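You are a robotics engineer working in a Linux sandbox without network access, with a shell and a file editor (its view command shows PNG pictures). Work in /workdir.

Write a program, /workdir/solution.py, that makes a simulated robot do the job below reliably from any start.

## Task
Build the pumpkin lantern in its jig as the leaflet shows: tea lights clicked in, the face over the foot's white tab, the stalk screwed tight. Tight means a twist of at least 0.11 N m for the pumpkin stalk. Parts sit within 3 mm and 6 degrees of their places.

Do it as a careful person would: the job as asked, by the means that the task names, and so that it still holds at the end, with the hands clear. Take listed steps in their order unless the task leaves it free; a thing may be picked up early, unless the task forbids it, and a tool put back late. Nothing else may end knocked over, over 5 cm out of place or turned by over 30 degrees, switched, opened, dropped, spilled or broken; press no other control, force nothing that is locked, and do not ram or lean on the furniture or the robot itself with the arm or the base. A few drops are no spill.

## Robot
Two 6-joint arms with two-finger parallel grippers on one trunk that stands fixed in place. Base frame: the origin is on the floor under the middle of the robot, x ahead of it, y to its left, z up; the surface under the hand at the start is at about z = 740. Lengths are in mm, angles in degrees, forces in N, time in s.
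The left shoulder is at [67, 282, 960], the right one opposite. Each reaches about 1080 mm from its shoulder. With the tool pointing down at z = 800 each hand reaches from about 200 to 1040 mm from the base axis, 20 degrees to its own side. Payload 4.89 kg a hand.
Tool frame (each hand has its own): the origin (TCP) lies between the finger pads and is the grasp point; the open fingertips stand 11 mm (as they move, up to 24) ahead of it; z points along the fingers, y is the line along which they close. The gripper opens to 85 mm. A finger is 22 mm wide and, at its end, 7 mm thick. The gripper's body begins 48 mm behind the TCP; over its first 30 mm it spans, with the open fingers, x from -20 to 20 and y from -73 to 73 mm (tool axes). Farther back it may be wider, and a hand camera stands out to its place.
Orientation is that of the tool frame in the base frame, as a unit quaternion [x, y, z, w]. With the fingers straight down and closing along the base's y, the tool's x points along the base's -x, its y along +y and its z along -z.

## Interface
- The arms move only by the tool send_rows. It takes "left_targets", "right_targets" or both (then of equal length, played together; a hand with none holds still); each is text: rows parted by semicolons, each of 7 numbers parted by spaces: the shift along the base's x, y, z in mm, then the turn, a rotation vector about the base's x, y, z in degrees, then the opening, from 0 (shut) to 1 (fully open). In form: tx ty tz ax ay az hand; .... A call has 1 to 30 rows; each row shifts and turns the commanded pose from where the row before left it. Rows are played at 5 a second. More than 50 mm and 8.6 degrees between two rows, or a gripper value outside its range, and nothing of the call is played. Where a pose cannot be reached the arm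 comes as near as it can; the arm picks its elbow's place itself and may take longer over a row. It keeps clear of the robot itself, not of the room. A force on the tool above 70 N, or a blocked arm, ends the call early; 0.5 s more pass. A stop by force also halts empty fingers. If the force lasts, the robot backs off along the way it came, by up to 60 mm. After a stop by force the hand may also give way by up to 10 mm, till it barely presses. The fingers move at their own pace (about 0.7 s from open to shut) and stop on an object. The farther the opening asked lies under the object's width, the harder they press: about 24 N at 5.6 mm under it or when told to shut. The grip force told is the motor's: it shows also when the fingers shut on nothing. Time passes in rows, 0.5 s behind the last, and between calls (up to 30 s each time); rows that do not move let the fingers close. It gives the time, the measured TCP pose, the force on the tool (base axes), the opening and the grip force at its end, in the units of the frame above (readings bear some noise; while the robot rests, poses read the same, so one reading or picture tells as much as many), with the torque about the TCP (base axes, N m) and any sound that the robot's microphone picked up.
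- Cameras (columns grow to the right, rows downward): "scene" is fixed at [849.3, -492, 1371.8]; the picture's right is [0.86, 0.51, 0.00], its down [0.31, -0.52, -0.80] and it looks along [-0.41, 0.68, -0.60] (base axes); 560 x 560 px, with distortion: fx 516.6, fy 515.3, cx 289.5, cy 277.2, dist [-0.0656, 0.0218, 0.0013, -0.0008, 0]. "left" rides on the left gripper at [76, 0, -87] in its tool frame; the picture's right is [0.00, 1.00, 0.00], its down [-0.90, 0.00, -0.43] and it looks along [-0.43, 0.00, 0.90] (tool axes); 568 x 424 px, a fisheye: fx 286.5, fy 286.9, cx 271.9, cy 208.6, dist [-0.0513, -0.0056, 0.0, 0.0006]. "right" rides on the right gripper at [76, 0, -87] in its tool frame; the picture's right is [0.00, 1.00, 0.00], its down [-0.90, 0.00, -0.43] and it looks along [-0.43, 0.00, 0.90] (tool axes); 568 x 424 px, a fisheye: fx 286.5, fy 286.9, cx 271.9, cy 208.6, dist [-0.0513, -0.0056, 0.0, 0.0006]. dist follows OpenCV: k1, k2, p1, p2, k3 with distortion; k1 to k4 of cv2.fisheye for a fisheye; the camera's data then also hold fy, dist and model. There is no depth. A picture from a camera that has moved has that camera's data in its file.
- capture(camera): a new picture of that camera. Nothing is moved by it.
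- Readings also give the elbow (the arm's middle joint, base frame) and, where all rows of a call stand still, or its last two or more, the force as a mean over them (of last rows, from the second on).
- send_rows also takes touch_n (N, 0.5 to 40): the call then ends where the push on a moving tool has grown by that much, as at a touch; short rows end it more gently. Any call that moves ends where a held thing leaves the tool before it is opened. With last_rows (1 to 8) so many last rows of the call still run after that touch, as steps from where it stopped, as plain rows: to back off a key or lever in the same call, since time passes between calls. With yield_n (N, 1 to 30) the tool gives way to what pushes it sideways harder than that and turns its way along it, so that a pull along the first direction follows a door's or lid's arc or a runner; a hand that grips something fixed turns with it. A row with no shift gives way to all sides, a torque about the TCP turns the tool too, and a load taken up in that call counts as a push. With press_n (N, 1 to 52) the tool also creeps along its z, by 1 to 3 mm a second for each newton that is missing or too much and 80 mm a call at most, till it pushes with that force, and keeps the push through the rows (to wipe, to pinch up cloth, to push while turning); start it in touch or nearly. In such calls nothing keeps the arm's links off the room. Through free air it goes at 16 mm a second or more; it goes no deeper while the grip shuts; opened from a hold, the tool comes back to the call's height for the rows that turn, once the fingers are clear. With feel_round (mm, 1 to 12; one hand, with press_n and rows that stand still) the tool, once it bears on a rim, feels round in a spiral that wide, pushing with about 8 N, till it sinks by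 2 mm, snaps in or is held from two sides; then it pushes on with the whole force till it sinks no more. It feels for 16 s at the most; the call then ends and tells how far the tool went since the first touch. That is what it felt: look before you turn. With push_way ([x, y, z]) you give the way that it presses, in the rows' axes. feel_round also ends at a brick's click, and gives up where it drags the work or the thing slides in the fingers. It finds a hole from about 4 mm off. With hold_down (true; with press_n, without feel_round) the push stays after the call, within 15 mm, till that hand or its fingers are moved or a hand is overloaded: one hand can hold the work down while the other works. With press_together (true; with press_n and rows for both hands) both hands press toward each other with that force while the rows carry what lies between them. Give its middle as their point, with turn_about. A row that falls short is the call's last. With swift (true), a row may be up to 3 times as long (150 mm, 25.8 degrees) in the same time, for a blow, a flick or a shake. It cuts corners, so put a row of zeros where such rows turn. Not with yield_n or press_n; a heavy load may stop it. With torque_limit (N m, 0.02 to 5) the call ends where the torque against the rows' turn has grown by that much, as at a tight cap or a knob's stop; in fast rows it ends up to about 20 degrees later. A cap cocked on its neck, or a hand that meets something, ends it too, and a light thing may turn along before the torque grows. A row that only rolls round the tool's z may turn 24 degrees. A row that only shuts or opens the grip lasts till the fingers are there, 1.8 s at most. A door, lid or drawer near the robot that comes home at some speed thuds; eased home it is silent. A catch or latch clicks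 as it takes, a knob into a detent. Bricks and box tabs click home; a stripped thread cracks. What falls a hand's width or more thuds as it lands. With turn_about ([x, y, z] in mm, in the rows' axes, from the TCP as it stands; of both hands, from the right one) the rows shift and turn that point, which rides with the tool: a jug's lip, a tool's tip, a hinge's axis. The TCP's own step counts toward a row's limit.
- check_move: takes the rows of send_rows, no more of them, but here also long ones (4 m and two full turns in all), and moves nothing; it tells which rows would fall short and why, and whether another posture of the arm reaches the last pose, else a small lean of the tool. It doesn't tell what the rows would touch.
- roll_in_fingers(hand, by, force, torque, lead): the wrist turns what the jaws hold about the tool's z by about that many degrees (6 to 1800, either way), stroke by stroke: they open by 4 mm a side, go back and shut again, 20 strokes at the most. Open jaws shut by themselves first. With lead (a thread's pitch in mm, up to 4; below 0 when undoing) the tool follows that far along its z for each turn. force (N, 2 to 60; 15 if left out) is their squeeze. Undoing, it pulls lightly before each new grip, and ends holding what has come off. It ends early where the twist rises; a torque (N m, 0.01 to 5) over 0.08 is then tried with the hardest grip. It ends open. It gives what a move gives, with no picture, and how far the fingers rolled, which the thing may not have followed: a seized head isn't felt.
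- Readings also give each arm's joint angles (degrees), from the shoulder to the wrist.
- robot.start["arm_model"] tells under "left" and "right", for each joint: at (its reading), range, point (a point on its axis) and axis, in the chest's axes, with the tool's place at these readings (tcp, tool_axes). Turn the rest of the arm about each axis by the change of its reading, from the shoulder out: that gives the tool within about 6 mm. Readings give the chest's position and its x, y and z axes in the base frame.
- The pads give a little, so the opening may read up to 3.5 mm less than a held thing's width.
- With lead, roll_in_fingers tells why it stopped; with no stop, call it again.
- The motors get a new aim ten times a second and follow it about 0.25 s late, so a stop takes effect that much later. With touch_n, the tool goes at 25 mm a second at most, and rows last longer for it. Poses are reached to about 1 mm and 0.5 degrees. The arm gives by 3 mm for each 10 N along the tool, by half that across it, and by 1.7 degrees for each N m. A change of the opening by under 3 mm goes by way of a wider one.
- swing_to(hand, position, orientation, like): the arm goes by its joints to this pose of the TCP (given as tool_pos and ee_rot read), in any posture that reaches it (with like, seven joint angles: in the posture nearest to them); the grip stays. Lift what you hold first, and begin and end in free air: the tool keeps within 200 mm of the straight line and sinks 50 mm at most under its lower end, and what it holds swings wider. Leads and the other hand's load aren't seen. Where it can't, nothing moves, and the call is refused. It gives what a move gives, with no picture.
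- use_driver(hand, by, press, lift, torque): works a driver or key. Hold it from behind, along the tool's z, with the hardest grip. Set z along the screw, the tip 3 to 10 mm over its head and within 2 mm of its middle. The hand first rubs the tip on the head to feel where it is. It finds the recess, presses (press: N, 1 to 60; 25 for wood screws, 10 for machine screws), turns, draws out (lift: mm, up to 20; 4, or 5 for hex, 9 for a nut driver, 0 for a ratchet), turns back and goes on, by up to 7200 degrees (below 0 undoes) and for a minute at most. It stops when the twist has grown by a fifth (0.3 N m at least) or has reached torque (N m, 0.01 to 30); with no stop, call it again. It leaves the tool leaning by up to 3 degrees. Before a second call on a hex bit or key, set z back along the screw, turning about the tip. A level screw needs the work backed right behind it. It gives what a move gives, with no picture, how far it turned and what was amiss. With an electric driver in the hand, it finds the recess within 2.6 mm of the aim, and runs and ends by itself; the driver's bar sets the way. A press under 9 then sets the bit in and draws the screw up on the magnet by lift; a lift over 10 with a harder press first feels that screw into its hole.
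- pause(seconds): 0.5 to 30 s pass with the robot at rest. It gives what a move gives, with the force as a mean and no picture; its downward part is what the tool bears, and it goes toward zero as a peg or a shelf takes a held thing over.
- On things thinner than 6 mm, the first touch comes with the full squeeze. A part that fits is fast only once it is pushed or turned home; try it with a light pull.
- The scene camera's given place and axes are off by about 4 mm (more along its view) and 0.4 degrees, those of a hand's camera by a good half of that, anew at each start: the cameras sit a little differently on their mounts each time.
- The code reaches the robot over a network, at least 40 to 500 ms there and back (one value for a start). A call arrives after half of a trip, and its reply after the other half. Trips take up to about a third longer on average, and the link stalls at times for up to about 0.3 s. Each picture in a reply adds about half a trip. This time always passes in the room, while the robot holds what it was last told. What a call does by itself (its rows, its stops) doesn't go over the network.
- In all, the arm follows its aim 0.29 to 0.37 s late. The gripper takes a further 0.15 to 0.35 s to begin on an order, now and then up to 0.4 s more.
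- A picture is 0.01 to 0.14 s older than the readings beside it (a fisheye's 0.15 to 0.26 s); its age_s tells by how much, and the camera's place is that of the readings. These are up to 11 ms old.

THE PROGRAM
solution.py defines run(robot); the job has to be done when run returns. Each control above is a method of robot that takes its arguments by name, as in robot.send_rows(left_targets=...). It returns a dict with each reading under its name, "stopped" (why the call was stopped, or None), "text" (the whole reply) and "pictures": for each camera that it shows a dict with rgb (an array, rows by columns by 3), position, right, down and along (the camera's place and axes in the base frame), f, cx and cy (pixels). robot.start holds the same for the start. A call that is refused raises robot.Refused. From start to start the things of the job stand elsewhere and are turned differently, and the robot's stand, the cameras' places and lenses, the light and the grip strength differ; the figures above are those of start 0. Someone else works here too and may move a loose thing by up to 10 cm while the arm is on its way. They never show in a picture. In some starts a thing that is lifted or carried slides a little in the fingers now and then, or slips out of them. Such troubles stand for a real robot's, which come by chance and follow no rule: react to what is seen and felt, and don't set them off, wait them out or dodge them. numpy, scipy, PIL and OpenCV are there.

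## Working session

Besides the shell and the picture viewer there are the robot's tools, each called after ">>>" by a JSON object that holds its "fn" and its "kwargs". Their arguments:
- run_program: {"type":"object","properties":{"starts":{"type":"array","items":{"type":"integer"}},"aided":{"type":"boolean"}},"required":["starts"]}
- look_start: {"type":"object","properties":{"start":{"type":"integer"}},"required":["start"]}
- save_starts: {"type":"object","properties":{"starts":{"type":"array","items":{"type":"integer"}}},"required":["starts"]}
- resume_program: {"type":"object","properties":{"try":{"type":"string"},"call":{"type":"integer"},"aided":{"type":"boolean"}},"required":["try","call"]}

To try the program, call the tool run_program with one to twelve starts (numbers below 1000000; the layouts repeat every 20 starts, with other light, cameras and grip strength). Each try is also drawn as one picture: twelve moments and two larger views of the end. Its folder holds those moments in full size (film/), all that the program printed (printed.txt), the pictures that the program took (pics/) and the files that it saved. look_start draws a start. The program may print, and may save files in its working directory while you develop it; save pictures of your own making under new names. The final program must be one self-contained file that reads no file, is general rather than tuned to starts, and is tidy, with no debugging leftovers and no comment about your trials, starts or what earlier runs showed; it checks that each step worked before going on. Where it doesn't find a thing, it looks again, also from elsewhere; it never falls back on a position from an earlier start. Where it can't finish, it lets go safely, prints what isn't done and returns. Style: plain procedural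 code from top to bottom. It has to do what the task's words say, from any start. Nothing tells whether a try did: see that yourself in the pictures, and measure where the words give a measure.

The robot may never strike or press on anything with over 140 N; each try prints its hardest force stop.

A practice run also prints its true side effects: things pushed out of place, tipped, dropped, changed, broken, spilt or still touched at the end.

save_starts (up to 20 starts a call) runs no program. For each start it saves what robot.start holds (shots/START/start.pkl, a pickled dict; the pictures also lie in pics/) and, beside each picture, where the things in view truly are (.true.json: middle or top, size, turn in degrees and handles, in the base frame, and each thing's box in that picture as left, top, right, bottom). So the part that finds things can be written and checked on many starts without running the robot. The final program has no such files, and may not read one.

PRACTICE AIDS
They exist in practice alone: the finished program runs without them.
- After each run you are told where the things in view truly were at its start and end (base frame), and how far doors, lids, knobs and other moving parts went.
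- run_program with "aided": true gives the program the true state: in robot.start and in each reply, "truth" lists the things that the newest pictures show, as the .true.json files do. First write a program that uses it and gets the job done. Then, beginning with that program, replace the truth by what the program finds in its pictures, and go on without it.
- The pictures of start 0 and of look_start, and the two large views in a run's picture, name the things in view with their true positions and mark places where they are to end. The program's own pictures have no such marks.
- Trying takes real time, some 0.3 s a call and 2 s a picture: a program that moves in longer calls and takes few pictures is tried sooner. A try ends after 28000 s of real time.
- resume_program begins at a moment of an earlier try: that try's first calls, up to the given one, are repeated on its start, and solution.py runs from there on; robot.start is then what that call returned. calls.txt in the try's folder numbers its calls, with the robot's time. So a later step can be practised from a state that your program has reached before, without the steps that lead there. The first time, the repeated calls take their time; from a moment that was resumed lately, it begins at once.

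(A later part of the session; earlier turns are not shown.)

>>> {"fn": "run_program", "kwargs": {"starts": [125,139,131,29,41,42,44,46,47,50,52,54], "aided": true}}

```text
start 125: the program ran to its end; ended at 740 s after 311 calls; force stops 0; side effects: none; picture: runs/024_start125/film.png
truly, at the start (base frame, mm): pumpkin shell middle [540.0, -30.0, 786.0], turned 130.0 degrees; pumpkin lid middle [374.0, 182.0, 748.0], turned 49.0 degrees; leaf collar middle [800.0, -113.0, 744.0], turned 153.0 degrees; tea light middle [504.0, 183.0, 759.0], turned -153.0 degrees; tea light middle [707.0, -39.0, 759.0], turned -141.0 degrees; pumpkin stalk middle [795.0, 105.0, 756.0], turned 86.0 degrees; ghost middle [849.0, -269.0, 778.0], turned -45.0 degrees; lantern foot middle [624.0, 107.0, 811.0], turned -45.0 degrees; ball of twine middle [529.0, 327.0, 776.0], turned -56.0 degrees; house side middle [902.0, -216.0, 779.0], turned -45.0 degrees; slotted block middle [902.0, -216.0, 748.0], turned -45.0 degrees; door gable middle [955.0, -163.0, 811.0], turned -45.0 degrees; leaflet middle [905.0, 272.0, 873.0], turned -53.0 degrees; house roof middle [951.0, -442.0, 789.0], turned -45.0 degrees
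truly, at the end (base frame, mm): pumpkin shell middle [633.0, 117.0, 800.0], turned -45.0 degrees; pumpkin lid middle [632.0, 116.0, 848.0], turned -81.0 degrees; leaf collar middle [632.0, 114.0, 860.0], turned -116.0 degrees; tea light middle [651.0, 99.0, 775.0], turned 79.0 degrees; tea light middle [615.0, 134.0, 775.0], turned -97.0 degrees; pumpkin stalk middle [633.0, 117.0, 881.0], turned 153.0 degrees; lantern foot middle [624.0, 107.0, 811.0], turned -44.0 degrees; ball of twine middle [529.0, 327.0, 776.0], turned -56.0 degrees
The lantern is built.
wall 1350 cpu 28 sim 740 calls 311 pics 49

start 139: the program ran to its end; ended at 660 s after 291 calls; force stops 0; side effects: none; picture: runs/024_start139/film.png
truly, at the start (base frame, mm): pumpkin shell middle [356.0, 211.0, 786.0], turned -86.0 degrees; pumpkin lid middle [341.0, -106.0, 748.0], turned -79.0 degrees; leaf collar middle [543.0, -183.0, 744.0], turned -48.0 degrees; tea light middle [440.0, -113.0, 759.0], turned 176.0 degrees; tea light middle [284.0, -6.0, 759.0], turned 124.0 degrees; pumpkin stalk middle [469.0, -239.0, 756.0], turned -146.0 degrees; ball of twine middle [599.0, 236.0, 776.0], turned -90.0 degrees; door gable middle [510.0, -390.0, 811.0], turned -90.0 degrees; leaflet middle [773.0, -37.0, 873.0], turned -91.0 degrees; lantern foot middle [467.0, 35.0, 811.0], turned -90.0 degrees; house side middle [435.0, -390.0, 779.0], turned -90.0 degrees; slotted block middle [435.0, -390.0, 748.0], turned -90.0 degrees; leaflet middle [749.0, -585.0, 873.0], turned -90.0 degrees; ghost middle [360.0, -390.0, 778.0], turned -90.0 degrees
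truly, at the end (base frame, mm): pumpkin shell middle [479.0, 35.0, 800.0], turned -91.0 degrees; pumpkin lid middle [480.0, 34.0, 848.0], turned -101.0 degrees; leaf collar middle [483.0, 33.0, 860.0], turned -18.0 degrees; tea light middle [480.0, 59.0, 775.0], turned -142.0 degrees; tea light middle [480.0, 10.0, 775.0], turned -3.0 degrees; pumpkin stalk middle [480.0, 35.0, 881.0], turned 16.0 degrees; lantern foot middle [467.0, 35.0, 811.0], turned -90.0 degrees; ball of twine middle [599.0, 236.0, 776.0], turned -90.0 degrees; leaflet middle [773.0, -37.0, 873.0], turned -91.0 degrees
The tea light is not where it was; looking around. | The shell slipped out of the fingers. | The shell is not where it was; looking around. | The lantern is built.
wall 1219 cpu 26 sim 660 calls 291 pics 55

start 131: the program ran to its end; ended at 922 s after 472 calls; force stops 0; side effects: none; picture: runs/024_start131/film.png
truly, at the start (base frame, mm): pumpkin shell middle [392.0, 195.0, 786.0], turned 25.0 degrees; pumpkin lid middle [367.0, -106.0, 748.0], turned 144.0 degrees; leaf collar middle [270.0, -52.0, 744.0], turned -88.0 degrees; tea light middle [582.0, 67.0, 759.0], turned -168.0 degrees; tea light middle [290.0, -175.0, 759.0], turned 86.0 degrees; pumpkin stalk middle [396.0, -195.0, 756.0], turned -120.0 degrees; ball of twine middle [542.0, 229.0, 776.0], turned -80.0 degrees; lantern foot middle [467.0, 35.0, 811.0], turned -90.0 degrees; leaflet middle [721.0, -45.0, 873.0], turned -90.0 degrees; door gable middle [510.0, -390.0, 811.0], turned -90.0 degrees; house side middle [435.0, -390.0, 779.0], turned -90.0 degrees; slotted block middle [435.0, -390.0, 748.0], turned -90.0 degrees; ghost middle [360.0, -390.0, 778.0], turned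 -90.0 degrees
truly, at the end (base frame, mm): pumpkin shell middle [481.0, 35.0, 800.0], turned -91.0 degrees; pumpkin lid middle [480.0, 35.0, 848.0], turned 140.0 degrees; leaf collar middle [478.0, 34.0, 860.0], turned -163.0 degrees; tea light middle [480.0, 10.0, 775.0], turned 110.0 degrees; tea light middle [480.0, 60.0, 775.0], turned 134.0 degrees; pumpkin stalk middle [480.0, 35.0, 881.0], turned -38.0 degrees; lantern foot middle [467.0, 35.0, 811.0], turned -90.0 degrees; ball of twine middle [542.0, 229.0, 776.0], turned -80.0 degrees; leaflet middle [721.0, -45.0, 873.0], turned -90.0 degrees
The lantern is built.
wall 1621 cpu 27 sim 922 calls 472 pics 58

start 29: the program ran to its end; ended at 915 s after 370 calls; force stops 0; side effects: none; picture: runs/024_start29/film.png
truly, at the start (base frame, mm): pumpkin shell middle [428.0, 161.0, 786.0], turned -82.0 degrees; pumpkin lid middle [538.0, 59.0, 748.0], turned -128.0 degrees; leaf collar middle [859.0, -3.0, 744.0], turned -17.0 degrees; tea light middle [730.0, 0.0, 759.0], turned -53.0 degrees; tea light middle [671.0, -179.0, 759.0], turned 43.0 degrees; pumpkin stalk middle [587.0, -85.0, 756.0], turned -151.0 degrees; ball of twine middle [582.0, 347.0, 776.0], turned -53.0 degrees; lantern foot middle [659.0, 143.0, 811.0], turned -45.0 degrees
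truly, at the end (base frame, mm): pumpkin shell middle [667.0, 152.0, 800.0], turned -45.0 degrees; pumpkin lid middle [668.0, 152.0, 848.0], turned -61.0 degrees; leaf collar middle [667.0, 149.0, 860.0], turned -120.0 degrees; tea light middle [651.0, 169.0, 775.0], turned -36.0 degrees; tea light middle [686.0, 135.0, 775.0], turned 127.0 degrees; pumpkin stalk middle [668.0, 152.0, 881.0], turned 60.0 degrees; lantern foot middle [659.0, 143.0, 811.0], turned -44.0 degrees; ball of twine middle [582.0, 347.0, 776.0], turned -53.0 degrees
The lid slipped out of the fingers. | The lantern is built.
wall 1499 cpu 29 sim 914 calls 370 pics 59

start 41: the program ran to its end; ended at 748 s after 297 calls; force stops 0; side effects: none; picture: runs/024_start41/film.png
truly, at the start (base frame, mm): pumpkin shell middle [409.0, 108.0, 786.0], turned 122.0 degrees; pumpkin lid middle [478.0, -59.0, 748.0], turned -101.0 degrees; leaf collar middle [564.0, -105.0, 744.0], turned 42.0 degrees; tea light middle [608.0, -191.0, 759.0], turned 172.0 degrees; tea light middle [659.0, -116.0, 759.0], turned 86.0 degrees; pumpkin stalk middle [760.0, -270.0, 756.0], turned -14.0 degrees; ball of twine middle [554.0, 302.0, 776.0], turned -49.0 degrees; lantern foot middle [624.0, 37.0, 811.0], turned -45.0 degrees; ghost middle [849.0, -339.0, 778.0], turned -45.0 degrees; house side middle [902.0, -286.0, 779.0], turned -45.0 degrees; leaflet middle [845.0, 187.0, 873.0], turned -40.0 degrees; slotted block middle [902.0, -286.0, 748.0], turned -45.0 degrees
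truly, at the end (base frame, mm): pumpkin shell middle [633.0, 46.0, 800.0], turned -47.0 degrees; pumpkin lid middle [633.0, 45.0, 848.0], turned -174.0 degrees; leaf collar middle [632.0, 49.0, 860.0], turned 99.0 degrees; tea light middle [651.0, 29.0, 775.0], turned 135.0 degrees; tea light middle [615.0, 63.0, 775.0], turned 92.0 degrees; pumpkin stalk middle [633.0, 46.0, 881.0], turned -148.0 degrees; lantern foot middle [624.0, 37.0, 811.0], turned -44.0 degrees; leaflet middle [845.0, 187.0, 873.0], turned -40.0 degrees; ball of twine middle [554.0, 302.0, 776.0], turned -49.0 degrees
The lantern is built.
wall 1273 cpu 24 sim 747 calls 297 pics 45

start 42: the program ran to its end; ended at 700 s after 304 calls; force stops 0; side effects: none; picture: runs/024_start42/film.png
truly, at the start (base frame, mm): pumpkin shell middle [366.0, 43.0, 786.0], turned -72.0 degrees; pumpkin lid middle [567.0, -155.0, 748.0], turned 82.0 degrees; leaf collar middle [690.0, -173.0, 744.0], turned 70.0 degrees; tea light middle [489.0, -114.0, 759.0], turned -129.0 degrees; tea light middle [760.0, -51.0, 759.0], turned 121.0 degrees; pumpkin stalk middle [649.0, -282.0, 756.0], turned 26.0 degrees; ball of twine middle [515.0, 236.0, 776.0], turned -42.0 degrees; lantern foot middle [588.0, 1.0, 811.0], turned -45.0 degrees; ghost middle [813.0, -375.0, 778.0], turned -45.0 degrees
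truly, at the end (base frame, mm): pumpkin shell middle [598.0, 10.0, 800.0], turned -45.0 degrees; pumpkin lid middle [598.0, 10.0, 848.0], turned 153.0 degrees; leaf collar middle [597.0, 13.0, 860.0], turned 100.0 degrees; tea light middle [615.0, -7.0, 775.0], turned 110.0 degrees; tea light middle [580.0, 28.0, 775.0], turned -163.0 degrees; pumpkin stalk middle [597.0, 11.0, 881.0], turned 105.0 degrees; lantern foot middle [588.0, 1.0, 811.0], turned -44.0 degrees; ball of twine middle [515.0, 236.0, 776.0], turned -42.0 degrees; leaflet middle [840.0, 151.0, 873.0], turned -57.0 degrees
The shell is not where it was; looking around. | The lantern is built.
wall 1324 cpu 26 sim 700 calls 304 pics 51

start 44: the program ran to its end; ended at 670 s after 270 calls; force stops 0; side effects: none; picture: runs/024_start44/film.png
truly, at the start (base frame, mm): pumpkin shell middle [499.0, 237.0, 786.0], turned -10.0 degrees; pumpkin lid middle [419.0, 102.0, 748.0], turned -25.0 degrees; leaf collar middle [792.0, 67.0, 744.0], turned -105.0 degrees; tea light middle [753.0, -156.0, 759.0], turned 17.0 degrees; tea light middle [781.0, -60.0, 759.0], turned -78.0 degrees; pumpkin stalk middle [547.0, 36.0, 756.0], turned -51.0 degrees; ball of twine middle [571.0, 369.0, 776.0], turned -46.0 degrees; lantern foot middle [624.0, 107.0, 811.0], turned -45.0 degrees; ghost middle [849.0, -269.0, 778.0], turned -45.0 degrees; house side middle [902.0, -216.0, 779.0], turned -45.0 degrees; leaflet middle [869.0, 273.0, 873.0], turned -51.0 degrees; slotted block middle [902.0, -216.0, 748.0], turned -45.0 degrees
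truly, at the end (base frame, mm): pumpkin shell middle [633.0, 116.0, 800.0], turned -45.0 degrees; pumpkin lid middle [633.0, 117.0, 848.0], turned -77.0 degrees; leaf collar middle [635.0, 115.0, 860.0], turned -44.0 degrees; tea light middle [651.0, 99.0, 775.0], turned 98.0 degrees; tea light middle [615.0, 134.0, 775.0], turned 21.0 degrees; pumpkin stalk middle [633.0, 117.0, 881.0], turned 77.0 degrees; lantern foot middle [624.0, 107.0, 811.0], turned -44.0 degrees; ball of twine middle [571.0, 369.0, 776.0], turned -46.0 degrees; leaflet middle [869.0, 273.0, 873.0], turned -51.0 degrees
The tea light is not where it was; looking around. | The lantern is built.
wall 1225 cpu 27 sim 670 calls 270 pics 52

start 46: the program ran to its end; ended at 813 s after 440 calls; force stops 0; side effects: none; picture: runs/024_start46/film.png
truly, at the start (base frame, mm): pumpkin shell middle [437.0, 180.0, 786.0], turned -46.0 degrees; pumpkin lid middle [321.0, 60.0, 748.0], turned -1.0 degrees; leaf collar middle [614.0, -74.0, 744.0], turned -10.0 degrees; tea light middle [460.0, -18.0, 759.0], turned 17.0 degrees; tea light middle [520.0, -115.0, 759.0], turned -96.0 degrees; pumpkin stalk middle [735.0, -67.0, 756.0], turned 96.0 degrees; ball of twine middle [532.0, 344.0, 776.0], turned -54.0 degrees; leaflet middle [830.0, 214.0, 873.0], turned -27.0 degrees; lantern foot middle [588.0, 72.0, 811.0], turned -45.0 degrees; ghost middle [813.0, -304.0, 778.0], turned -45.0 degrees; ball of twine middle [308.0, 633.0, 1067.0], turned -85.0 degrees; house side middle [866.0, -251.0, 779.0], turned -45.0 degrees
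truly, at the end (base frame, mm): pumpkin shell middle [598.0, 80.0, 800.0], turned -43.0 degrees; pumpkin lid middle [598.0, 81.0, 848.0], turned -150.0 degrees; leaf collar middle [597.0, 83.0, 860.0], turned 100.0 degrees; tea light middle [615.0, 64.0, 775.0], turned -91.0 degrees; tea light middle [580.0, 99.0, 775.0], turned 74.0 degrees; pumpkin stalk middle [597.0, 81.0, 881.0], turned -152.0 degrees; lantern foot middle [588.0, 72.0, 811.0], turned -44.0 degrees; ball of twine middle [532.0, 344.0, 776.0], turned -54.0 degrees; leaflet middle [830.0, 214.0, 873.0], turned -27.0 degrees; ball of twine middle [308.0, 633.0, 1067.0], turned -85.0 degrees
The lantern is built.
wall 1495 cpu 27 sim 813 calls 440 pics 54

start 47: the program ran to its end; ended at 628 s after 265 calls; force stops 0; side effects: none; picture: runs/024_start47/film.png
truly, at the start (base frame, mm): pumpkin shell middle [463.0, 131.0, 786.0], turned -10.0 degrees; pumpkin lid middle [685.0, -121.0, 748.0], turned -7.0 degrees; leaf collar middle [758.0, 71.0, 744.0], turned 4.0 degrees; tea light middle [768.0, -160.0, 759.0], turned -113.0 degrees; tea light middle [609.0, -229.0, 759.0], turned 55.0 degrees; pumpkin stalk middle [812.0, -60.0, 756.0], turned 42.0 degrees; ball of twine middle [545.0, 246.0, 776.0], turned -81.0 degrees; ghost middle [813.0, -375.0, 778.0], turned -45.0 degrees; house side middle [866.0, -322.0, 779.0], turned -45.0 degrees; lantern foot middle [588.0, 1.0, 811.0], turned -45.0 degrees; slotted block middle [866.0, -322.0, 748.0], turned -45.0 degrees; door gable middle [919.0, -269.0, 811.0], turned -45.0 degrees; ball of twine middle [308.0, 562.0, 1067.0], turned -85.0 degrees; leaflet middle [799.0, 247.0, 873.0], turned -46.0 degrees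; house roof middle [916.0, -548.0, 789.0], turned -45.0 degrees
truly, at the end (base frame, mm): pumpkin shell middle [598.0, 9.0, 800.0], turned -44.0 degrees; pumpkin lid middle [598.0, 10.0, 848.0], turned -4.0 degrees; leaf collar middle [600.0, 11.0, 860.0], turned 27.0 degrees; tea light middle [580.0, 28.0, 775.0], turned 2.0 degrees; tea light middle [615.0, -7.0, 775.0], turned -9.0 degrees; pumpkin stalk middle [598.0, 11.0, 881.0], turned 173.0 degrees; lantern foot middle [588.0, 1.0, 811.0], turned -44.0 degrees; ball of twine middle [545.0, 246.0, 776.0], turned -81.0 degrees
The stalk is not where it was; looking around. | The lantern is built.
wall 1207 cpu 28 sim 628 calls 265 pics 48

start 50: the program ran to its end; ended at 751 s after 311 calls; force stops 0; side effects: none; picture: runs/024_start50/film.png
truly, at the start (base frame, mm): pumpkin shell middle [430.0, -116.0, 786.0], turned 47.0 degrees; pumpkin lid middle [276.0, -147.0, 748.0], turned 133.0 degrees; leaf collar middle [559.0, -506.0, 744.0], turned -11.0 degrees; tea light middle [597.0, -363.0, 759.0], turned 153.0 degrees; tea light middle [327.0, -421.0, 759.0], turned 113.0 degrees; pumpkin stalk middle [262.0, -315.0, 756.0], turned -68.0 degrees; door gable middle [510.0, -740.0, 811.0], turned -90.0 degrees; house side middle [435.0, -740.0, 779.0], turned -90.0 degrees; ghost middle [360.0, -740.0, 778.0], turned -90.0 degrees; ball of twine middle [584.0, -87.0, 776.0], turned -85.0 degrees; slotted block middle [435.0, -740.0, 748.0], turned -90.0 degrees; lantern foot middle [467.0, -315.0, 811.0], turned -90.0 degrees; leaflet middle [755.0, -317.0, 873.0], turned -87.0 degrees; ball of twine middle [665.0, 280.0, 1067.0], turned -130.0 degrees; garden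 base middle [480.0, -935.0, 748.0], turned -90.0 degrees
truly, at the end (base frame, mm): pumpkin shell middle [480.0, -316.0, 800.0], turned -90.0 degrees; pumpkin lid middle [480.0, -315.0, 848.0], turned 0.0 degrees; leaf collar middle [482.0, -316.0, 860.0], turned -18.0 degrees; tea light middle [480.0, -290.0, 775.0], turned -123.0 degrees; tea light middle [480.0, -340.0, 775.0], turned 102.0 degrees; pumpkin stalk middle [480.0, -315.0, 881.0], turned 38.0 degrees; lantern foot middle [467.0, -315.0, 811.0], turned -89.0 degrees; ball of twine middle [584.0, -87.0, 776.0], turned -85.0 degrees; leaflet middle [755.0, -317.0, 873.0], turned -87.0 degrees
The shell is not where it was; looking around. | The lantern is built.
wall 1389 cpu 28 sim 751 calls 311 pics 52

start 52: the program ran to its end; ended at 644 s after 271 calls; force stops 0; side effects: none; picture: runs/024_start52/film.png
truly, at the start (base frame, mm): pumpkin shell middle [463.0, 131.0, 786.0], turned -10.0 degrees; pumpkin lid middle [341.0, -50.0, 748.0], turned -41.0 degrees; leaf collar middle [437.0, -76.0, 744.0], turned 92.0 degrees; tea light middle [784.0, -33.0, 759.0], turned 115.0 degrees; tea light middle [566.0, -157.0, 759.0], turned 150.0 degrees; pumpkin stalk middle [716.0, -108.0, 756.0], turned -87.0 degrees; ghost middle [813.0, -375.0, 778.0], turned -45.0 degrees; ball of twine middle [520.0, 251.0, 776.0], turned -45.0 degrees; house side middle [866.0, -322.0, 779.0], turned -45.0 degrees; door gable middle [919.0, -269.0, 811.0], turned -45.0 degrees; slotted block middle [866.0, -322.0, 748.0], turned -45.0 degrees; lantern foot middle [588.0, 1.0, 811.0], turned -45.0 degrees; ball of twine middle [308.0, 562.0, 1067.0], turned -85.0 degrees
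truly, at the end (base frame, mm): pumpkin shell middle [598.0, 9.0, 800.0], turned -45.0 degrees; pumpkin lid middle [598.0, 9.0, 848.0], turned 154.0 degrees; leaf collar middle [597.0, 12.0, 860.0], turned 100.0 degrees; tea light middle [615.0, -8.0, 775.0], turned 113.0 degrees; tea light middle [580.0, 27.0, 775.0], turned 158.0 degrees; pumpkin stalk middle [598.0, 10.0, 881.0], turned 21.0 degrees; lantern foot middle [588.0, 1.0, 811.0], turned -45.0 degrees; ball of twine middle [520.0, 251.0, 776.0], turned -45.0 degrees; leaflet middle [774.0, 239.0, 873.0], turned -39.0 degrees
The lantern is built.
wall 1188 cpu 22 sim 644 calls 271 pics 46

start 54: the program ran to its end; ended at 685 s after 276 calls; force stops 0; side effects: none; picture: runs/024_start54/film.png
truly, at the start (base frame, mm): pumpkin shell middle [480.0, 164.0, 786.0], turned -177.0 degrees; pumpkin lid middle [364.0, 57.0, 748.0], turned -68.0 degrees; leaf collar middle [700.0, -73.0, 744.0], turned -125.0 degrees; tea light middle [595.0, -114.0, 759.0], turned -152.0 degrees; tea light middle [394.0, -27.0, 759.0], turned 18.0 degrees; pumpkin stalk middle [857.0, -117.0, 756.0], turned -73.0 degrees; ball of twine middle [582.0, 317.0, 776.0], turned -44.0 degrees; lantern foot middle [624.0, 37.0, 811.0], turned -45.0 degrees; leaflet middle [862.0, 180.0, 873.0], turned -55.0 degrees; ball of twine middle [343.0, 598.0, 1067.0], turned -85.0 degrees; ghost middle [849.0, -339.0, 778.0], turned -45.0 degrees; house side middle [902.0, -286.0, 779.0], turned -45.0 degrees
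truly, at the end (base frame, mm): pumpkin shell middle [632.0, 45.0, 800.0], turned -45.0 degrees; pumpkin lid middle [632.0, 46.0, 848.0], turned -136.0 degrees; leaf collar middle [630.0, 46.0, 860.0], turned 171.0 degrees; tea light middle [615.0, 63.0, 775.0], turned 21.0 degrees; tea light middle [650.0, 28.0, 775.0], turned -16.0 degrees; pumpkin stalk middle [632.0, 46.0, 881.0], turned 34.0 degrees; ball of twine middle [582.0, 317.0, 776.0], turned -44.0 degrees; lantern foot middle [623.0, 37.0, 811.0], turned -45.0 degrees; leaflet middle [862.0, 180.0, 873.0], turned -55.0 degrees
The lantern is built.
wall 1304 cpu 26 sim 685 calls 276 pics 46
```

```bash
cd /workdir; OMP_NUM_THREADS=1 python3 dev/st.py 'runs/024_*'; grep -h click runs/024_*/out.txt | awk '{printf "%s%s ", $2, $3?"*":""}'; echo; python3 - <<'E'
import glob,re
L=[]
for run in sorted(glob.glob('runs/024*')):
    for p in re.split(r'\n(?=[\w ]+ t \d)',open(run+'/out.txt').read())[1:]:
        if p.startswith('tea'):
            s=re.findall(r'(lower|nudge).*off \[.* (\S+?) *\] ?(\w*)',p)
            L.append(' '.join(a[:1]+b+('*' if c else '') for a,b,c in s))
print(' | '.join(L))
E
sed -n '/^collar/,/^stalk/p' runs/024_start29/out.txt | cut -c1-120
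```

```text
tart125 she L3 dn5.2 sit(1.4,1.0,2.8) | col hold0.53 | sta c6 fetch -   
tart131 tea L28 - | she dn2.7 sit(2.2,1.0,2.6) sit(2.0,1.0,0.1) | col h0.61 L3 hold0.52 | sta L3 hold0.54 dn2.0 sit(2.8,0.88,0.0)   
tart139 tea h0.1 - | tea? | she SLIP - | she? | col L3 hold0.52   
start29 tea c3 L6 | she L5 sit(1.0,1.0,-3.2) | lid SLIP - | lid dn-3.7 - | col c5 fetch - | sta c5 dn1.6  {'thud'} 
start41 tea h0.68 L5 | she L3 sit(2.6,0.96,-1.9)   
start42 tea dn4.9 | she h0.16 - | she? L3 dn4.4 sit(0.8,1.0,-2.6) | col h0.64 hold0.47 sit(0.9,0.78,-2.4)   
start44 tea h0.18 - | tea? c3 | col c6 fetch -   
start46 tea L36 dn1.7 | col c3 hold0.49   
start47 tea h0.69 | col hold0.57 | sta h0.1 - | sta?   
start50 tea c4 | she - | she? | col hold0.55 | sta c7 fetch -   
start52 she L3 sit(1.3,1.0,2.1) | lid L3 | sta sit(2.5,0.79,0.0)   
start54 tea L3 dn6.3 | col L3 hold0.54 | sta sit(2.4,0.85,0.0)   
11.8* 11.6* 11.5* 12.7* 12.0* 11.9* 11.9* 12.0* 11.4* 11.9* 11.8* 12.8* 11.7* 11.8* 11.8* 12.7* 11.9* 11.7* 12.0* 12.2* 11.8* 12.1* 12.6* 11.7* 
l4.7 n2.4 | l2.1 | l2.8 | l5.1 n3.4 l3.5 n3.4 l3.5 n3.3 l5. n3.4 l5.5 n5.6 l5.6 n3.2 l4.2 n3.4 l3.7 n3.6 l3.6 n3.6 l5. n4.9 l5.4 n4.5 l6.3 l6.3 l5.8 l6. l5.5 n4.6 l5.5 n5.4 l5.8 l5.5 n5. l5.2 n5.2 l6.1 l6.6 l7. l6.7 l6.8 l6.8 l6.9 l6.5 | l3. |  | l5. n3. | l2.9 | l6.1 l5.6 n3.4 l5.3 n5.3 l3.4 n3.4 l4.9 n3.4 l3.1 | l2.7 | l5.6 n4.5 l5.8 l5.7 l5.1 n4.9 l4.7 n3. | l5.1 n3.1 | l2.9 | l0.36* |  | l2.6 | l2.4 | l2.5 | l3.5 n3.5 l5. n3.5 l4.9 n3.5 l5.2 n3.4 l4.8 n3.7 l5. n3.5 l3.5 n3.3 l4.7 n3.5 l5.7 l6.5 l6.8 l7.1 l6.1 l5.7 l6.3 l5.1 n3.2 l5.9 l6.3 l6.9 l6.9 l7.2 l7. l6.89 l7.29 l4.79 n4.79 l6.49 l5.19 n5.09 l7.39 l7.29 l6.99 l5.53 n3.43 l5.33 n5.23 l3.53 n3.53 l3.43 n3.43 l3.43 n3.43 l3.13 | l2.8 | l5.4 n3. | l2.8 | l3.1 | l5.5 n2.8 | l2.7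 | l9.9 l10.1 l-0.83* | l5.1 n2.9
collar t 559.6
   cand collar [857.3  -2.2] 0.87 0.96 0.78
   grasp collar cost 5.13 yaw 38 direct False
   hover [857.34  -2.03] 0.71
   gripped [-0.07 -0.64  0.02] 0.47 w 22.0 [ 4.32 -0.42 28.18]
collar t 607.6
   cand collar [707.1 -26.9] 0.87 0.99 0.85
   grasp collar cost 1.63 yaw 121 direct True
   hover [706.29 -26.59] 0.72
   gripped [-0.5  -0.05 -0.  ] 0.55 w 21.5 [-0.86  0.11 28.3 ]
   hold 5.1 1.5 0.58 w 21.3
   lower [0. 0.] off [0.14 0.45 1.1 ] 
   home [0.14 0.45 1.1 ] 
   foot [668.47 152.47 -44.82] 0.9
   sits collar [-0.47  1.2 ] 0.73 turned -1.7
stalk t 684.4
```

```bash
cd /workdir && ls && wc -l src/*.py && cat build.sh && cat src/a_base.py
```

```text
build.sh
dev
pics
runs
shots
solution.py
src
start0
  402 src/a_base.py
  150 src/b_jig.py
  182 src/c_parts.py
  190 src/d_handle.py
  257 src/e_steps.py
   39 src/wrap.py
    8 src/z_stageA.py
 1228 total
cd /workdir; cat src/a_base.py src/b_jig.py src/c_parts.py $(ls src/d_*.py src/e_*.py 2>/dev/null) $( [ -f src/e_steps.py ] || echo src/z_stageA.py) > dev/main.py; cat dev/main.py src/wrap.py > solution.py
"""Builds the pumpkin lantern in its jig with the right arm and its hand camera.

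Lengths are in mm and angles in degrees. A pose is a 4 x 4 matrix. A part's frame has its
origin in the middle of the part's underside. The frames of the jig and of the foot have
theirs on the table under the post, with the white tab toward -y.
"""
import cv2
import numpy as np
from scipy import ndimage
from scipy.spatial.transform import Rotation

TABLE = 740.0
SURVEY_Z = 1050.0
TRAVEL_Z = 945.0
FULL_OPENING = 85.0
CAMERA_PLACE = np.array([76.0, 0.0, -87.0])
FINGERS_DOWN = np.diag([-1.0, 1.0, -1.0])
UP = np.array([0.0, 0.0, 1.0])
RACK_POST = np.array([-330.0, 135.0, 0.0])  # the upright of the rack beside the table, in the jig's frame

state = {}


# ---------------------------------------------------------------- poses

def turn(x=0.0, y=0.0, z=0.0):
    return cv2.Rodrigues(np.radians([float(x), float(y), float(z)]))[0]


def turn_vector(rotation):
    return Rotation.from_matrix(rotation).as_rotvec(degrees=True)


def make_pose(position=(0, 0, 0), rotation=np.eye(3)):
    pose = np.eye(4)
    pose[:3, :3], pose[:3, 3] = rotation, position
    return pose


def flat_pose(x, y, yaw=0.0, z=TABLE):
    return make_pose((x, y, z), turn(z=yaw))


def hand_pose(position, yaw, lean=0.0):
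    """At yaw 0 the camera is on the hand's -x side; a positive lean raises the camera."""
    return make_pose(position, turn(z=yaw) @ turn(y=lean) @ FINGERS_DOWN)


def shifted(pose, shift):
    return make_pose(pose[:3, 3] + shift, pose[:3, :3])


def at_height(pose, z):
    return shifted(pose, (z - pose[2, 3]) * UP)


def carried(pose, points):
    return np.asarray(points, float) @ pose[:3, :3].T + pose[:3, 3]


def inverse(pose):
    return make_pose(-pose[:3, 3] @ pose[:3, :3], pose[:3, :3].T)


def yaw_of(pose):
    return np.degrees(np.arctan2(-pose[0, 1], pose[1, 1]))


def bearing(vector):
    return np.degrees(np.arctan2(vector[1], vector[0]))


def heading(angle):
    angle = np.radians(angle)
    return np.stack([np.cos(angle), np.sin(angle), 0 * angle], -1)


def wrapped(angle, period=360.0):
    return (angle + period / 2) % period - period / 2


def apart(a, b):
    """The level distance between two poses."""
    return np.linalg.norm(a[:2, 3] - b[:2, 3])


# ---------------------------------------------------------------- the arm

def tool(hand="right"):
    reading = state["reading"]
    return make_pose(reading[hand + "_tool_pos"], Rotation.from_quat(reading[hand + "_ee_rot"]).as_matrix())


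def grip_width():
    return state["reading"]["right_gripper_width"]


def fingertip(width):
    """How far the fingertips stand ahead of the TCP at this opening."""
    return np.sqrt(57.0 ** 2 - (width / 2 - 6) ** 2) - 32.7


def shoulder(hand="right"):
    start = state["robot"].start
    return np.add(start["arm_model"][hand]["point"][0], start["chest position"])


def arm_posture(pose):
    """The right arm's base angle, wrist roll and stretch from shoulder to wrist for a tool pose."""
    wrist = pose[:3, 3] - 242 * pose[:3, 2] - shoulder()
    base = bearing(wrist) - np.degrees(np.arcsin(min(1.0, 134 / np.hypot(*wrist[:2]))))
    side = heading(base + 90)
    link = np.cross(side, pose[:3, 2])
    link /= np.linalg.norm(link)
    across = np.cross(pose[:3, 2], link)
    roll = np.degrees(np.arctan2(np.cross(across, pose[:3, 1]) @ pose[:3, 2], across @ pose[:3, 1]))
    first_wrist = wrist + 100 * link - 134 * side
    return base, roll, np.linalg.norm(first_wrist), first_wrist @ heading(base)


def reachable(pose):
    """Whether the right arm can take the pose, with hand, camera and wrist clear of the tall obstacles."""
    _, roll, stretch, ahead = arm_posture(pose)
    corners = carried(pose, [(0, -75, -60), (0, 75, -60), (98, 0, -100), (0, 0, -242)])
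    clear = all(np.hypot(*(corners - place).T[:2]).min() > room for place, room in state["obstacles"])
    return clear and abs(roll) < 168 and 160 < stretch < 795 and ahead > 110


def play(rows, hand="right", **options):
    """Sends rows of shift and turn with the present opening. Returns why they stopped, or None."""
    opening = state["opening"] / FULL_OPENING if hand == "right" else 1.0
    for first in range(0, len(rows), 30):
        text = "; ".join(" ".join(f"{value:.3f}" for value in (*row, opening)) for row in rows[first:first + 30])
        state["reading"] = state["robot"].send_rows(**{hand + "_targets": text}, **options)
        state["heard"] += str(state["reading"].get("heard", ""))
        if state["reading"]["stopped"]:
            break
    state["aim"] = tool()[:3, 3]
    return state["reading"]["stopped"]


def rows_between(start, goal, spin=0.0, step=40.0):
    """Rows along the straight line between two poses, turning by spin about the upright."""
    shift = goal[:3, 3] - start[:3, 3]
    rest = turn_vector(turn(z=-spin) @ goal[:3, :3] @ start[:3, :3].T)
    count = max(1, int(np.ceil(max(np.linalg.norm(shift) / step, np.hypot(abs(spin) + abs(rest[2]), np.hypot(*rest[:2])) / 8))))
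    turns = [turn(z=spin * share) @ turn(*rest * share) for share in np.linspace(0, 1, count + 1)]
    return [[*shift / count, *turn_vector(after @ before.T)] for before, after in zip(turns, turns[1:])]


def move(*goals, step=40.0, **options):
    """Moves the right hand through the poses, turning the way round that the wrist allows."""
    start = tool()
    start[:3, 3] += 0.35 * (state["aim"] - start[:3, 3])
    rows = []
    for goal in goals:
        before, after = arm_posture(start), arm_posture(goal)
        spin = (after[0] - after[1]) - (before[0] - before[1])
        spin += wrapped(yaw_of(goal) - yaw_of(start) - spin)
        rows += rows_between(start, goal, spin, step)
        start = goal
    stopped = play(rows + [[0.0] * 6], **options)
    if not stopped:
        state["aim"] = goals[-1][:3, 3]
    return stopped


def settle(goal, within=0.3):
    """Moves to the pose and corrects what the arm is off by."""
    for _ in range(5):
        if move(goal):
            return False
        if apart(tool(), goal) < within and abs(tool()[2, 3] - goal[2, 3]) < 1:
            break
    return True


def above(pose, z=TRAVEL_Z):
    return at_height(pose, max(z, pose[2, 3]))


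def rise():
    if tool()[2, 3] < TRAVEL_Z - 5 and move(above(tool())):
        raise RuntimeError("the hand could not draw back")


def travel(goal):
    """Goes up and across till the hand is at the pose, or over it if that is low."""
    if move(above(tool()), above(goal)):
        raise RuntimeError("the arm was stopped on its way")


def set_opening(width):
    state["opening"] = width
    play([[0.0] * 6] * 2)


def park_left_arm(jig):
    """Draws the left hand back along its arm and lifts it out of the right arm's way.

    The rack's upright can catch the wrist. An arm that reaches past it on the table's side swings
    away from it first. One that reaches round its far side is behind the work, and stays there.
    """
    start, base, post = tool("left"), shoulder("left"), carried(jig, RACK_POST)
    joints = np.array(state["robot"].start["arm_model"]["left"]["point"])
    direction = bearing(joints[6] - joints[5])
    ahead, aside, _ = (post - base) @ turn(z=direction)
    reach = (start[:3, 3] - base) @ heading(direction)
    past = reach > ahead + 60
    state["obstacles"] = [(post, 60)]
    if past and aside < 0:
        state["obstacles"].append((start[:3, 3], 130))
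        return
    swing = -np.degrees(max(0, 140 - aside) / ahead) if past else 0.0
    swung = make_pose(base + turn(z=swing) @ (start[:3, 3] - base), start[:3, :3])
    back = at_height(shifted(swung, (260 - reach) * heading(direction + swing)), max(start[2, 3], 1120.0))
    way = [start, swung, back, at_height(back, 1400.0)]
    rows = [row for pair in zip(way, way[1:]) for row in rows_between(*pair, step=20)]
    if play(rows + [[0.0] * 6], hand="left", touch_n=10) or tool("left")[2, 3] < 1380:
        raise RuntimeError("the left arm could not be parked")


# ---------------------------------------------------------------- pictures

def make_view(picture):
    view = dict(picture, rgb=picture["rgb"].astype(np.float32))
    view["pose"] = make_pose(picture["position"], np.transpose([picture["right"], picture["down"], picture["along"]]))
    rows, columns = np.indices(view["rgb"].shape[:2])
    view["valid"] = np.ones(rows.shape, np.uint8)
    if view["model"] == "fisheye":
        view["valid"][np.hypot(columns - view["cx"], rows - view["cy"]) > 285] = 0
    view["valid"][[0, -1]] = view["valid"][:, [0, -1]] = 0
    return view


def hide(view, corners):
    """Masks out what a convex body with these corners covers."""
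    cv2.fillConvexPoly(view["valid"], cv2.convexHull(np.round(project(view, corners)).astype(np.int32)), 0)


def hand_view(picture, hand="right"):
    """A hand camera's picture with the calibrated camera pose and the fingers masked out."""
    view = make_view(picture)
    view["tool"] = tool(hand)
    view["pose"][:3, 3] = carried(view["tool"], CAMERA_PLACE)
    view["mounted"] = view["pose"]
    view["pose"] = view["mounted"] @ state["mount"]
    width = state["reading"][hand + "_gripper_width"]
    half, tip = width / 2, fingertip(width)
    pad = [(half - 0.5, tip + 0.5), (half + 8, tip + 0.5), (half + 15, tip - 14), (half + 15, tip - 42), (half - 0.5, tip - 42)]
    link = [(half + 8, tip - 28), (half + 24, tip - 36), (half + 28, tip - 44), (70, -62), (5, -60), (half - 2, tip - 42)]
    for block, depth in ((pad, 12), (link, 14)):
        for side in (-1, 1):
            hide(view, carried(view["tool"], [(x, side * y, z) for y, z in block for x in (-depth, depth)]))
    view["valid"][368:] = 0
    return view


def look():
    return hand_view(state["robot"].capture(camera="right")["pictures"]["right"])


def look_from(position, yaw):
    """Takes a picture with the camera as near to that position as the arm gets at about that yaw."""
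    if state["opening"] != FULL_OPENING:
        rise()
        state["opening"] = FULL_OPENING
    base = shoulder()
    for inward in range(0, 400, 20):
        for change in (0, 20, -20, 45, -45):
            for sign in (1, -1):
                pose = hand_pose(position + sign * inward * heading(bearing(base - position)), yaw + change, 12.0)
                pose = shifted(pose, -pose[:3, :3] @ CAMERA_PLACE)
                pose[2, 3] = position[2]
                if reachable(pose):
                    travel(pose)
                    play([[0.0] * 6])
                    return look()
    raise RuntimeError("no viewpoint is within reach")


def lens(view, points):
    """The pixels of points that are given in the camera's axes."""
    x, y, z = points[..., 0], points[..., 1], points[..., 2]
    k = view["dist"]
    if view["model"] == "fisheye":
        radius = np.maximum(np.hypot(x, y), 1e-9)
        angle = np.arctan2(radius, z)
        scale = angle * np.polyval([k[3], k[2], k[1], k[0], 1], angle ** 2) / radius
        u, v = x * scale, y * scale
    else:
        x, y = np.clip(x / np.maximum(z, 1), -2, 2), np.clip(y / np.maximum(z, 1), -2, 2)
        square = x * x + y * y
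        scale = np.polyval([k[4], k[1], k[0], 1], square)
        u = x * scale + 2 * k[2] * x * y + k[3] * (square + 2 * x * x)
        v = y * scale + 2 * k[3] * x * y + k[2] * (square + 2 * y * y)
    return np.stack([view["f"] * u + view["cx"], view["fy"] * v + view["cy"]], -1)


def project(view, points):
    return lens(view, carried(inverse(view["pose"]), points))


def sample(image, pixels):
    """The image's values at a two-dimensional array of pixels; zero outside it."""
    return cv2.remap(image, pixels.astype(np.float32), None, cv2.INTER_LINEAR)


def grid(xs, ys, z=0.0):
    x, y = np.meshgrid(xs, ys)
    return np.stack([x, y, np.full(x.shape, z)], -1)


# ---------------------------------------------------------------- fitting outlines to pictures
# An outline has one row a point: its place, its tangent (anticlockwise round the thing, as the
# camera sees it) and the colour that grows outward across the edge, or zeros for any change.

RED, BLUE = np.eye(3)[[0, 2]]
WHITE = np.ones(3) / np.sqrt(3)
ANY = np.zeros(3)


def line(start, end, colour, spacing=2.0):
    start, end = np.array(start, float), np.array(end, float)
    length = np.linalg.norm(end - start)
    count = max(1, int(length / spacing))
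    points = start + np.outer((np.arange(count) + 0.5) / count, end - start)
    return np.hstack([points, np.tile([*(end - start) / length, *colour], (count, 1))])


def arc(radius, z, colour, middle=0.0, span=180.0, centre=(0, 0), spacing=2.0):
    count = max(3, int(np.radians(2 * span) * radius / spacing))
    angles = middle + span * ((2 * np.arange(count) + 1) / count - 1)
    return np.hstack([radius * heading(angles) + [*centre, z], heading(angles + 90), np.tile(colour, (count, 1))])


def flanks(radius, low, high, colour, eye):
    """The two sides of an upright cylinder as seen from the eye."""
    spread = np.degrees(np.arccos(min(1.0, radius / np.hypot(*eye[:2]))))
    right, left = radius * heading(bearing(eye) + spread), radius * heading(bearing(eye) - spread)
    sides = np.vstack([line(right + low * UP, right + high * UP, colour), line(left + high * UP, left + low * UP, colour)])
    return sides if np.hypot(*eye[:2]) > radius + 0.15 * eye[2] else sides[:0]


def turned_outline(outline, yaw):
    return np.hstack([outline[:, :3] @ turn(z=yaw).T, outline[:, 3:6] @ turn(z=yaw).T, outline[:, 6:]])


def find_edges(view, to_camera, outline, reach):
    """Searches across the outline for edges; gives the pixels, normals, offsets and which were seen."""
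    pixels = lens(view, carried(to_camera, outline[:, :3]))
    along = lens(view, carried(to_camera, outline[:, :3] + 0.1 * outline[:, 3:6])) - pixels
    along /= np.linalg.norm(along, axis=1, keepdims=True) + 1e-9
    normals = along[:, ::-1] * [-1, 1]
    steps = np.arange(-reach - 2, reach + 2.1, 0.5)
    across = pixels[:, None] + steps[None, :, None] * normals[:, None]
    strips = sum(sample(view["rgb"], across + side * along[:, None]) for side in (-1, 0, 1)) / 3
    slopes = 2 * ndimage.gaussian_filter1d(strips, 1.5, axis=1, order=1)
    strength = np.where(outline[:, 6:].any(1)[:, None], np.einsum("nsc,nc->ns", slopes, outline[:, 6:]),
                        np.linalg.norm(slopes, axis=2))
    peaks = (strength >= np.roll(strength, 1, 1)) & (strength >= np.roll(strength, -1, 1)) & (abs(steps) <= reach)
    best = np.argmax(np.where(peaks, strength, 0) / (1 + (steps / reach) ** 2), axis=1).clip(1, len(steps) - 2)
    index = np.arange(len(best))
    before, top, after = strength[index, best - 1], strength[index, best], strength[index, best + 1]
    offsets = steps[best] + 0.25 * (before - after) / np.minimum(before - 2 * top + after, -1e-6)
    in_view = sample(view["valid"], across)[:, abs(steps) <= 2].all(1)
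    return pixels, normals, np.where(peaks[index, best] & (top > 2.5), offsets, 1e3), in_view


def fit_outlines(sightings, start, spread, reaches=(5, 3, 2, 2)):
    """Fits numbers so that outlines lie on the pictures' edges.

    A sighting is a view, a function from the eye's place to an outline, and a function from the
    numbers to the outline's pose in the camera's axes. Gives the numbers and the share of the
    points in view that lie on an edge.
    """
    start = np.array(start, float)
    numbers, prior = start.copy(), np.diag(0.3 / np.array(spread, float)) ** 2
    for reach in reaches:
        offsets, slopes = [], []
        for view, outline_from, to_camera in sightings:
            pose = to_camera(numbers)
            outline = outline_from(inverse(pose)[:3, 3])
            pixels, normals, found, in_view = find_edges(view, pose, outline, reach)
            nudged = [lens(view, carried(to_camera(numbers + nudge), outline[:, :3])) for nudge in 0.01 * np.eye(len(start))]
            offsets.append(found[in_view])
            slopes.append(np.transpose([((other - pixels) * normals).sum(1) / 0.01 for other in nudged])[in_view])
        offsets, slopes = np.concatenate(offsets), np.vstack(slopes)
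        change = np.zeros(len(start))
        for scale in np.geomspace(reach, 0.2 * reach, 6):
            weighted = slopes.T / (1 + ((offsets - slopes @ change) / scale) ** 2) ** 2
            change = np.linalg.solve(weighted @ slopes + prior, weighted @ offsets + prior @ (start - numbers))
        numbers += change
    return numbers, np.sum(abs(offsets - slopes @ change) < 0.9) / max(len(offsets), 25)


def sighting(view, outline_from, pose_from):
    """A sighting of a thing whose pose in the base frame follows from the numbers."""
    to_camera = inverse(view["pose"])
    return view, outline_from, lambda numbers: to_camera @ pose_from(numbers)
```

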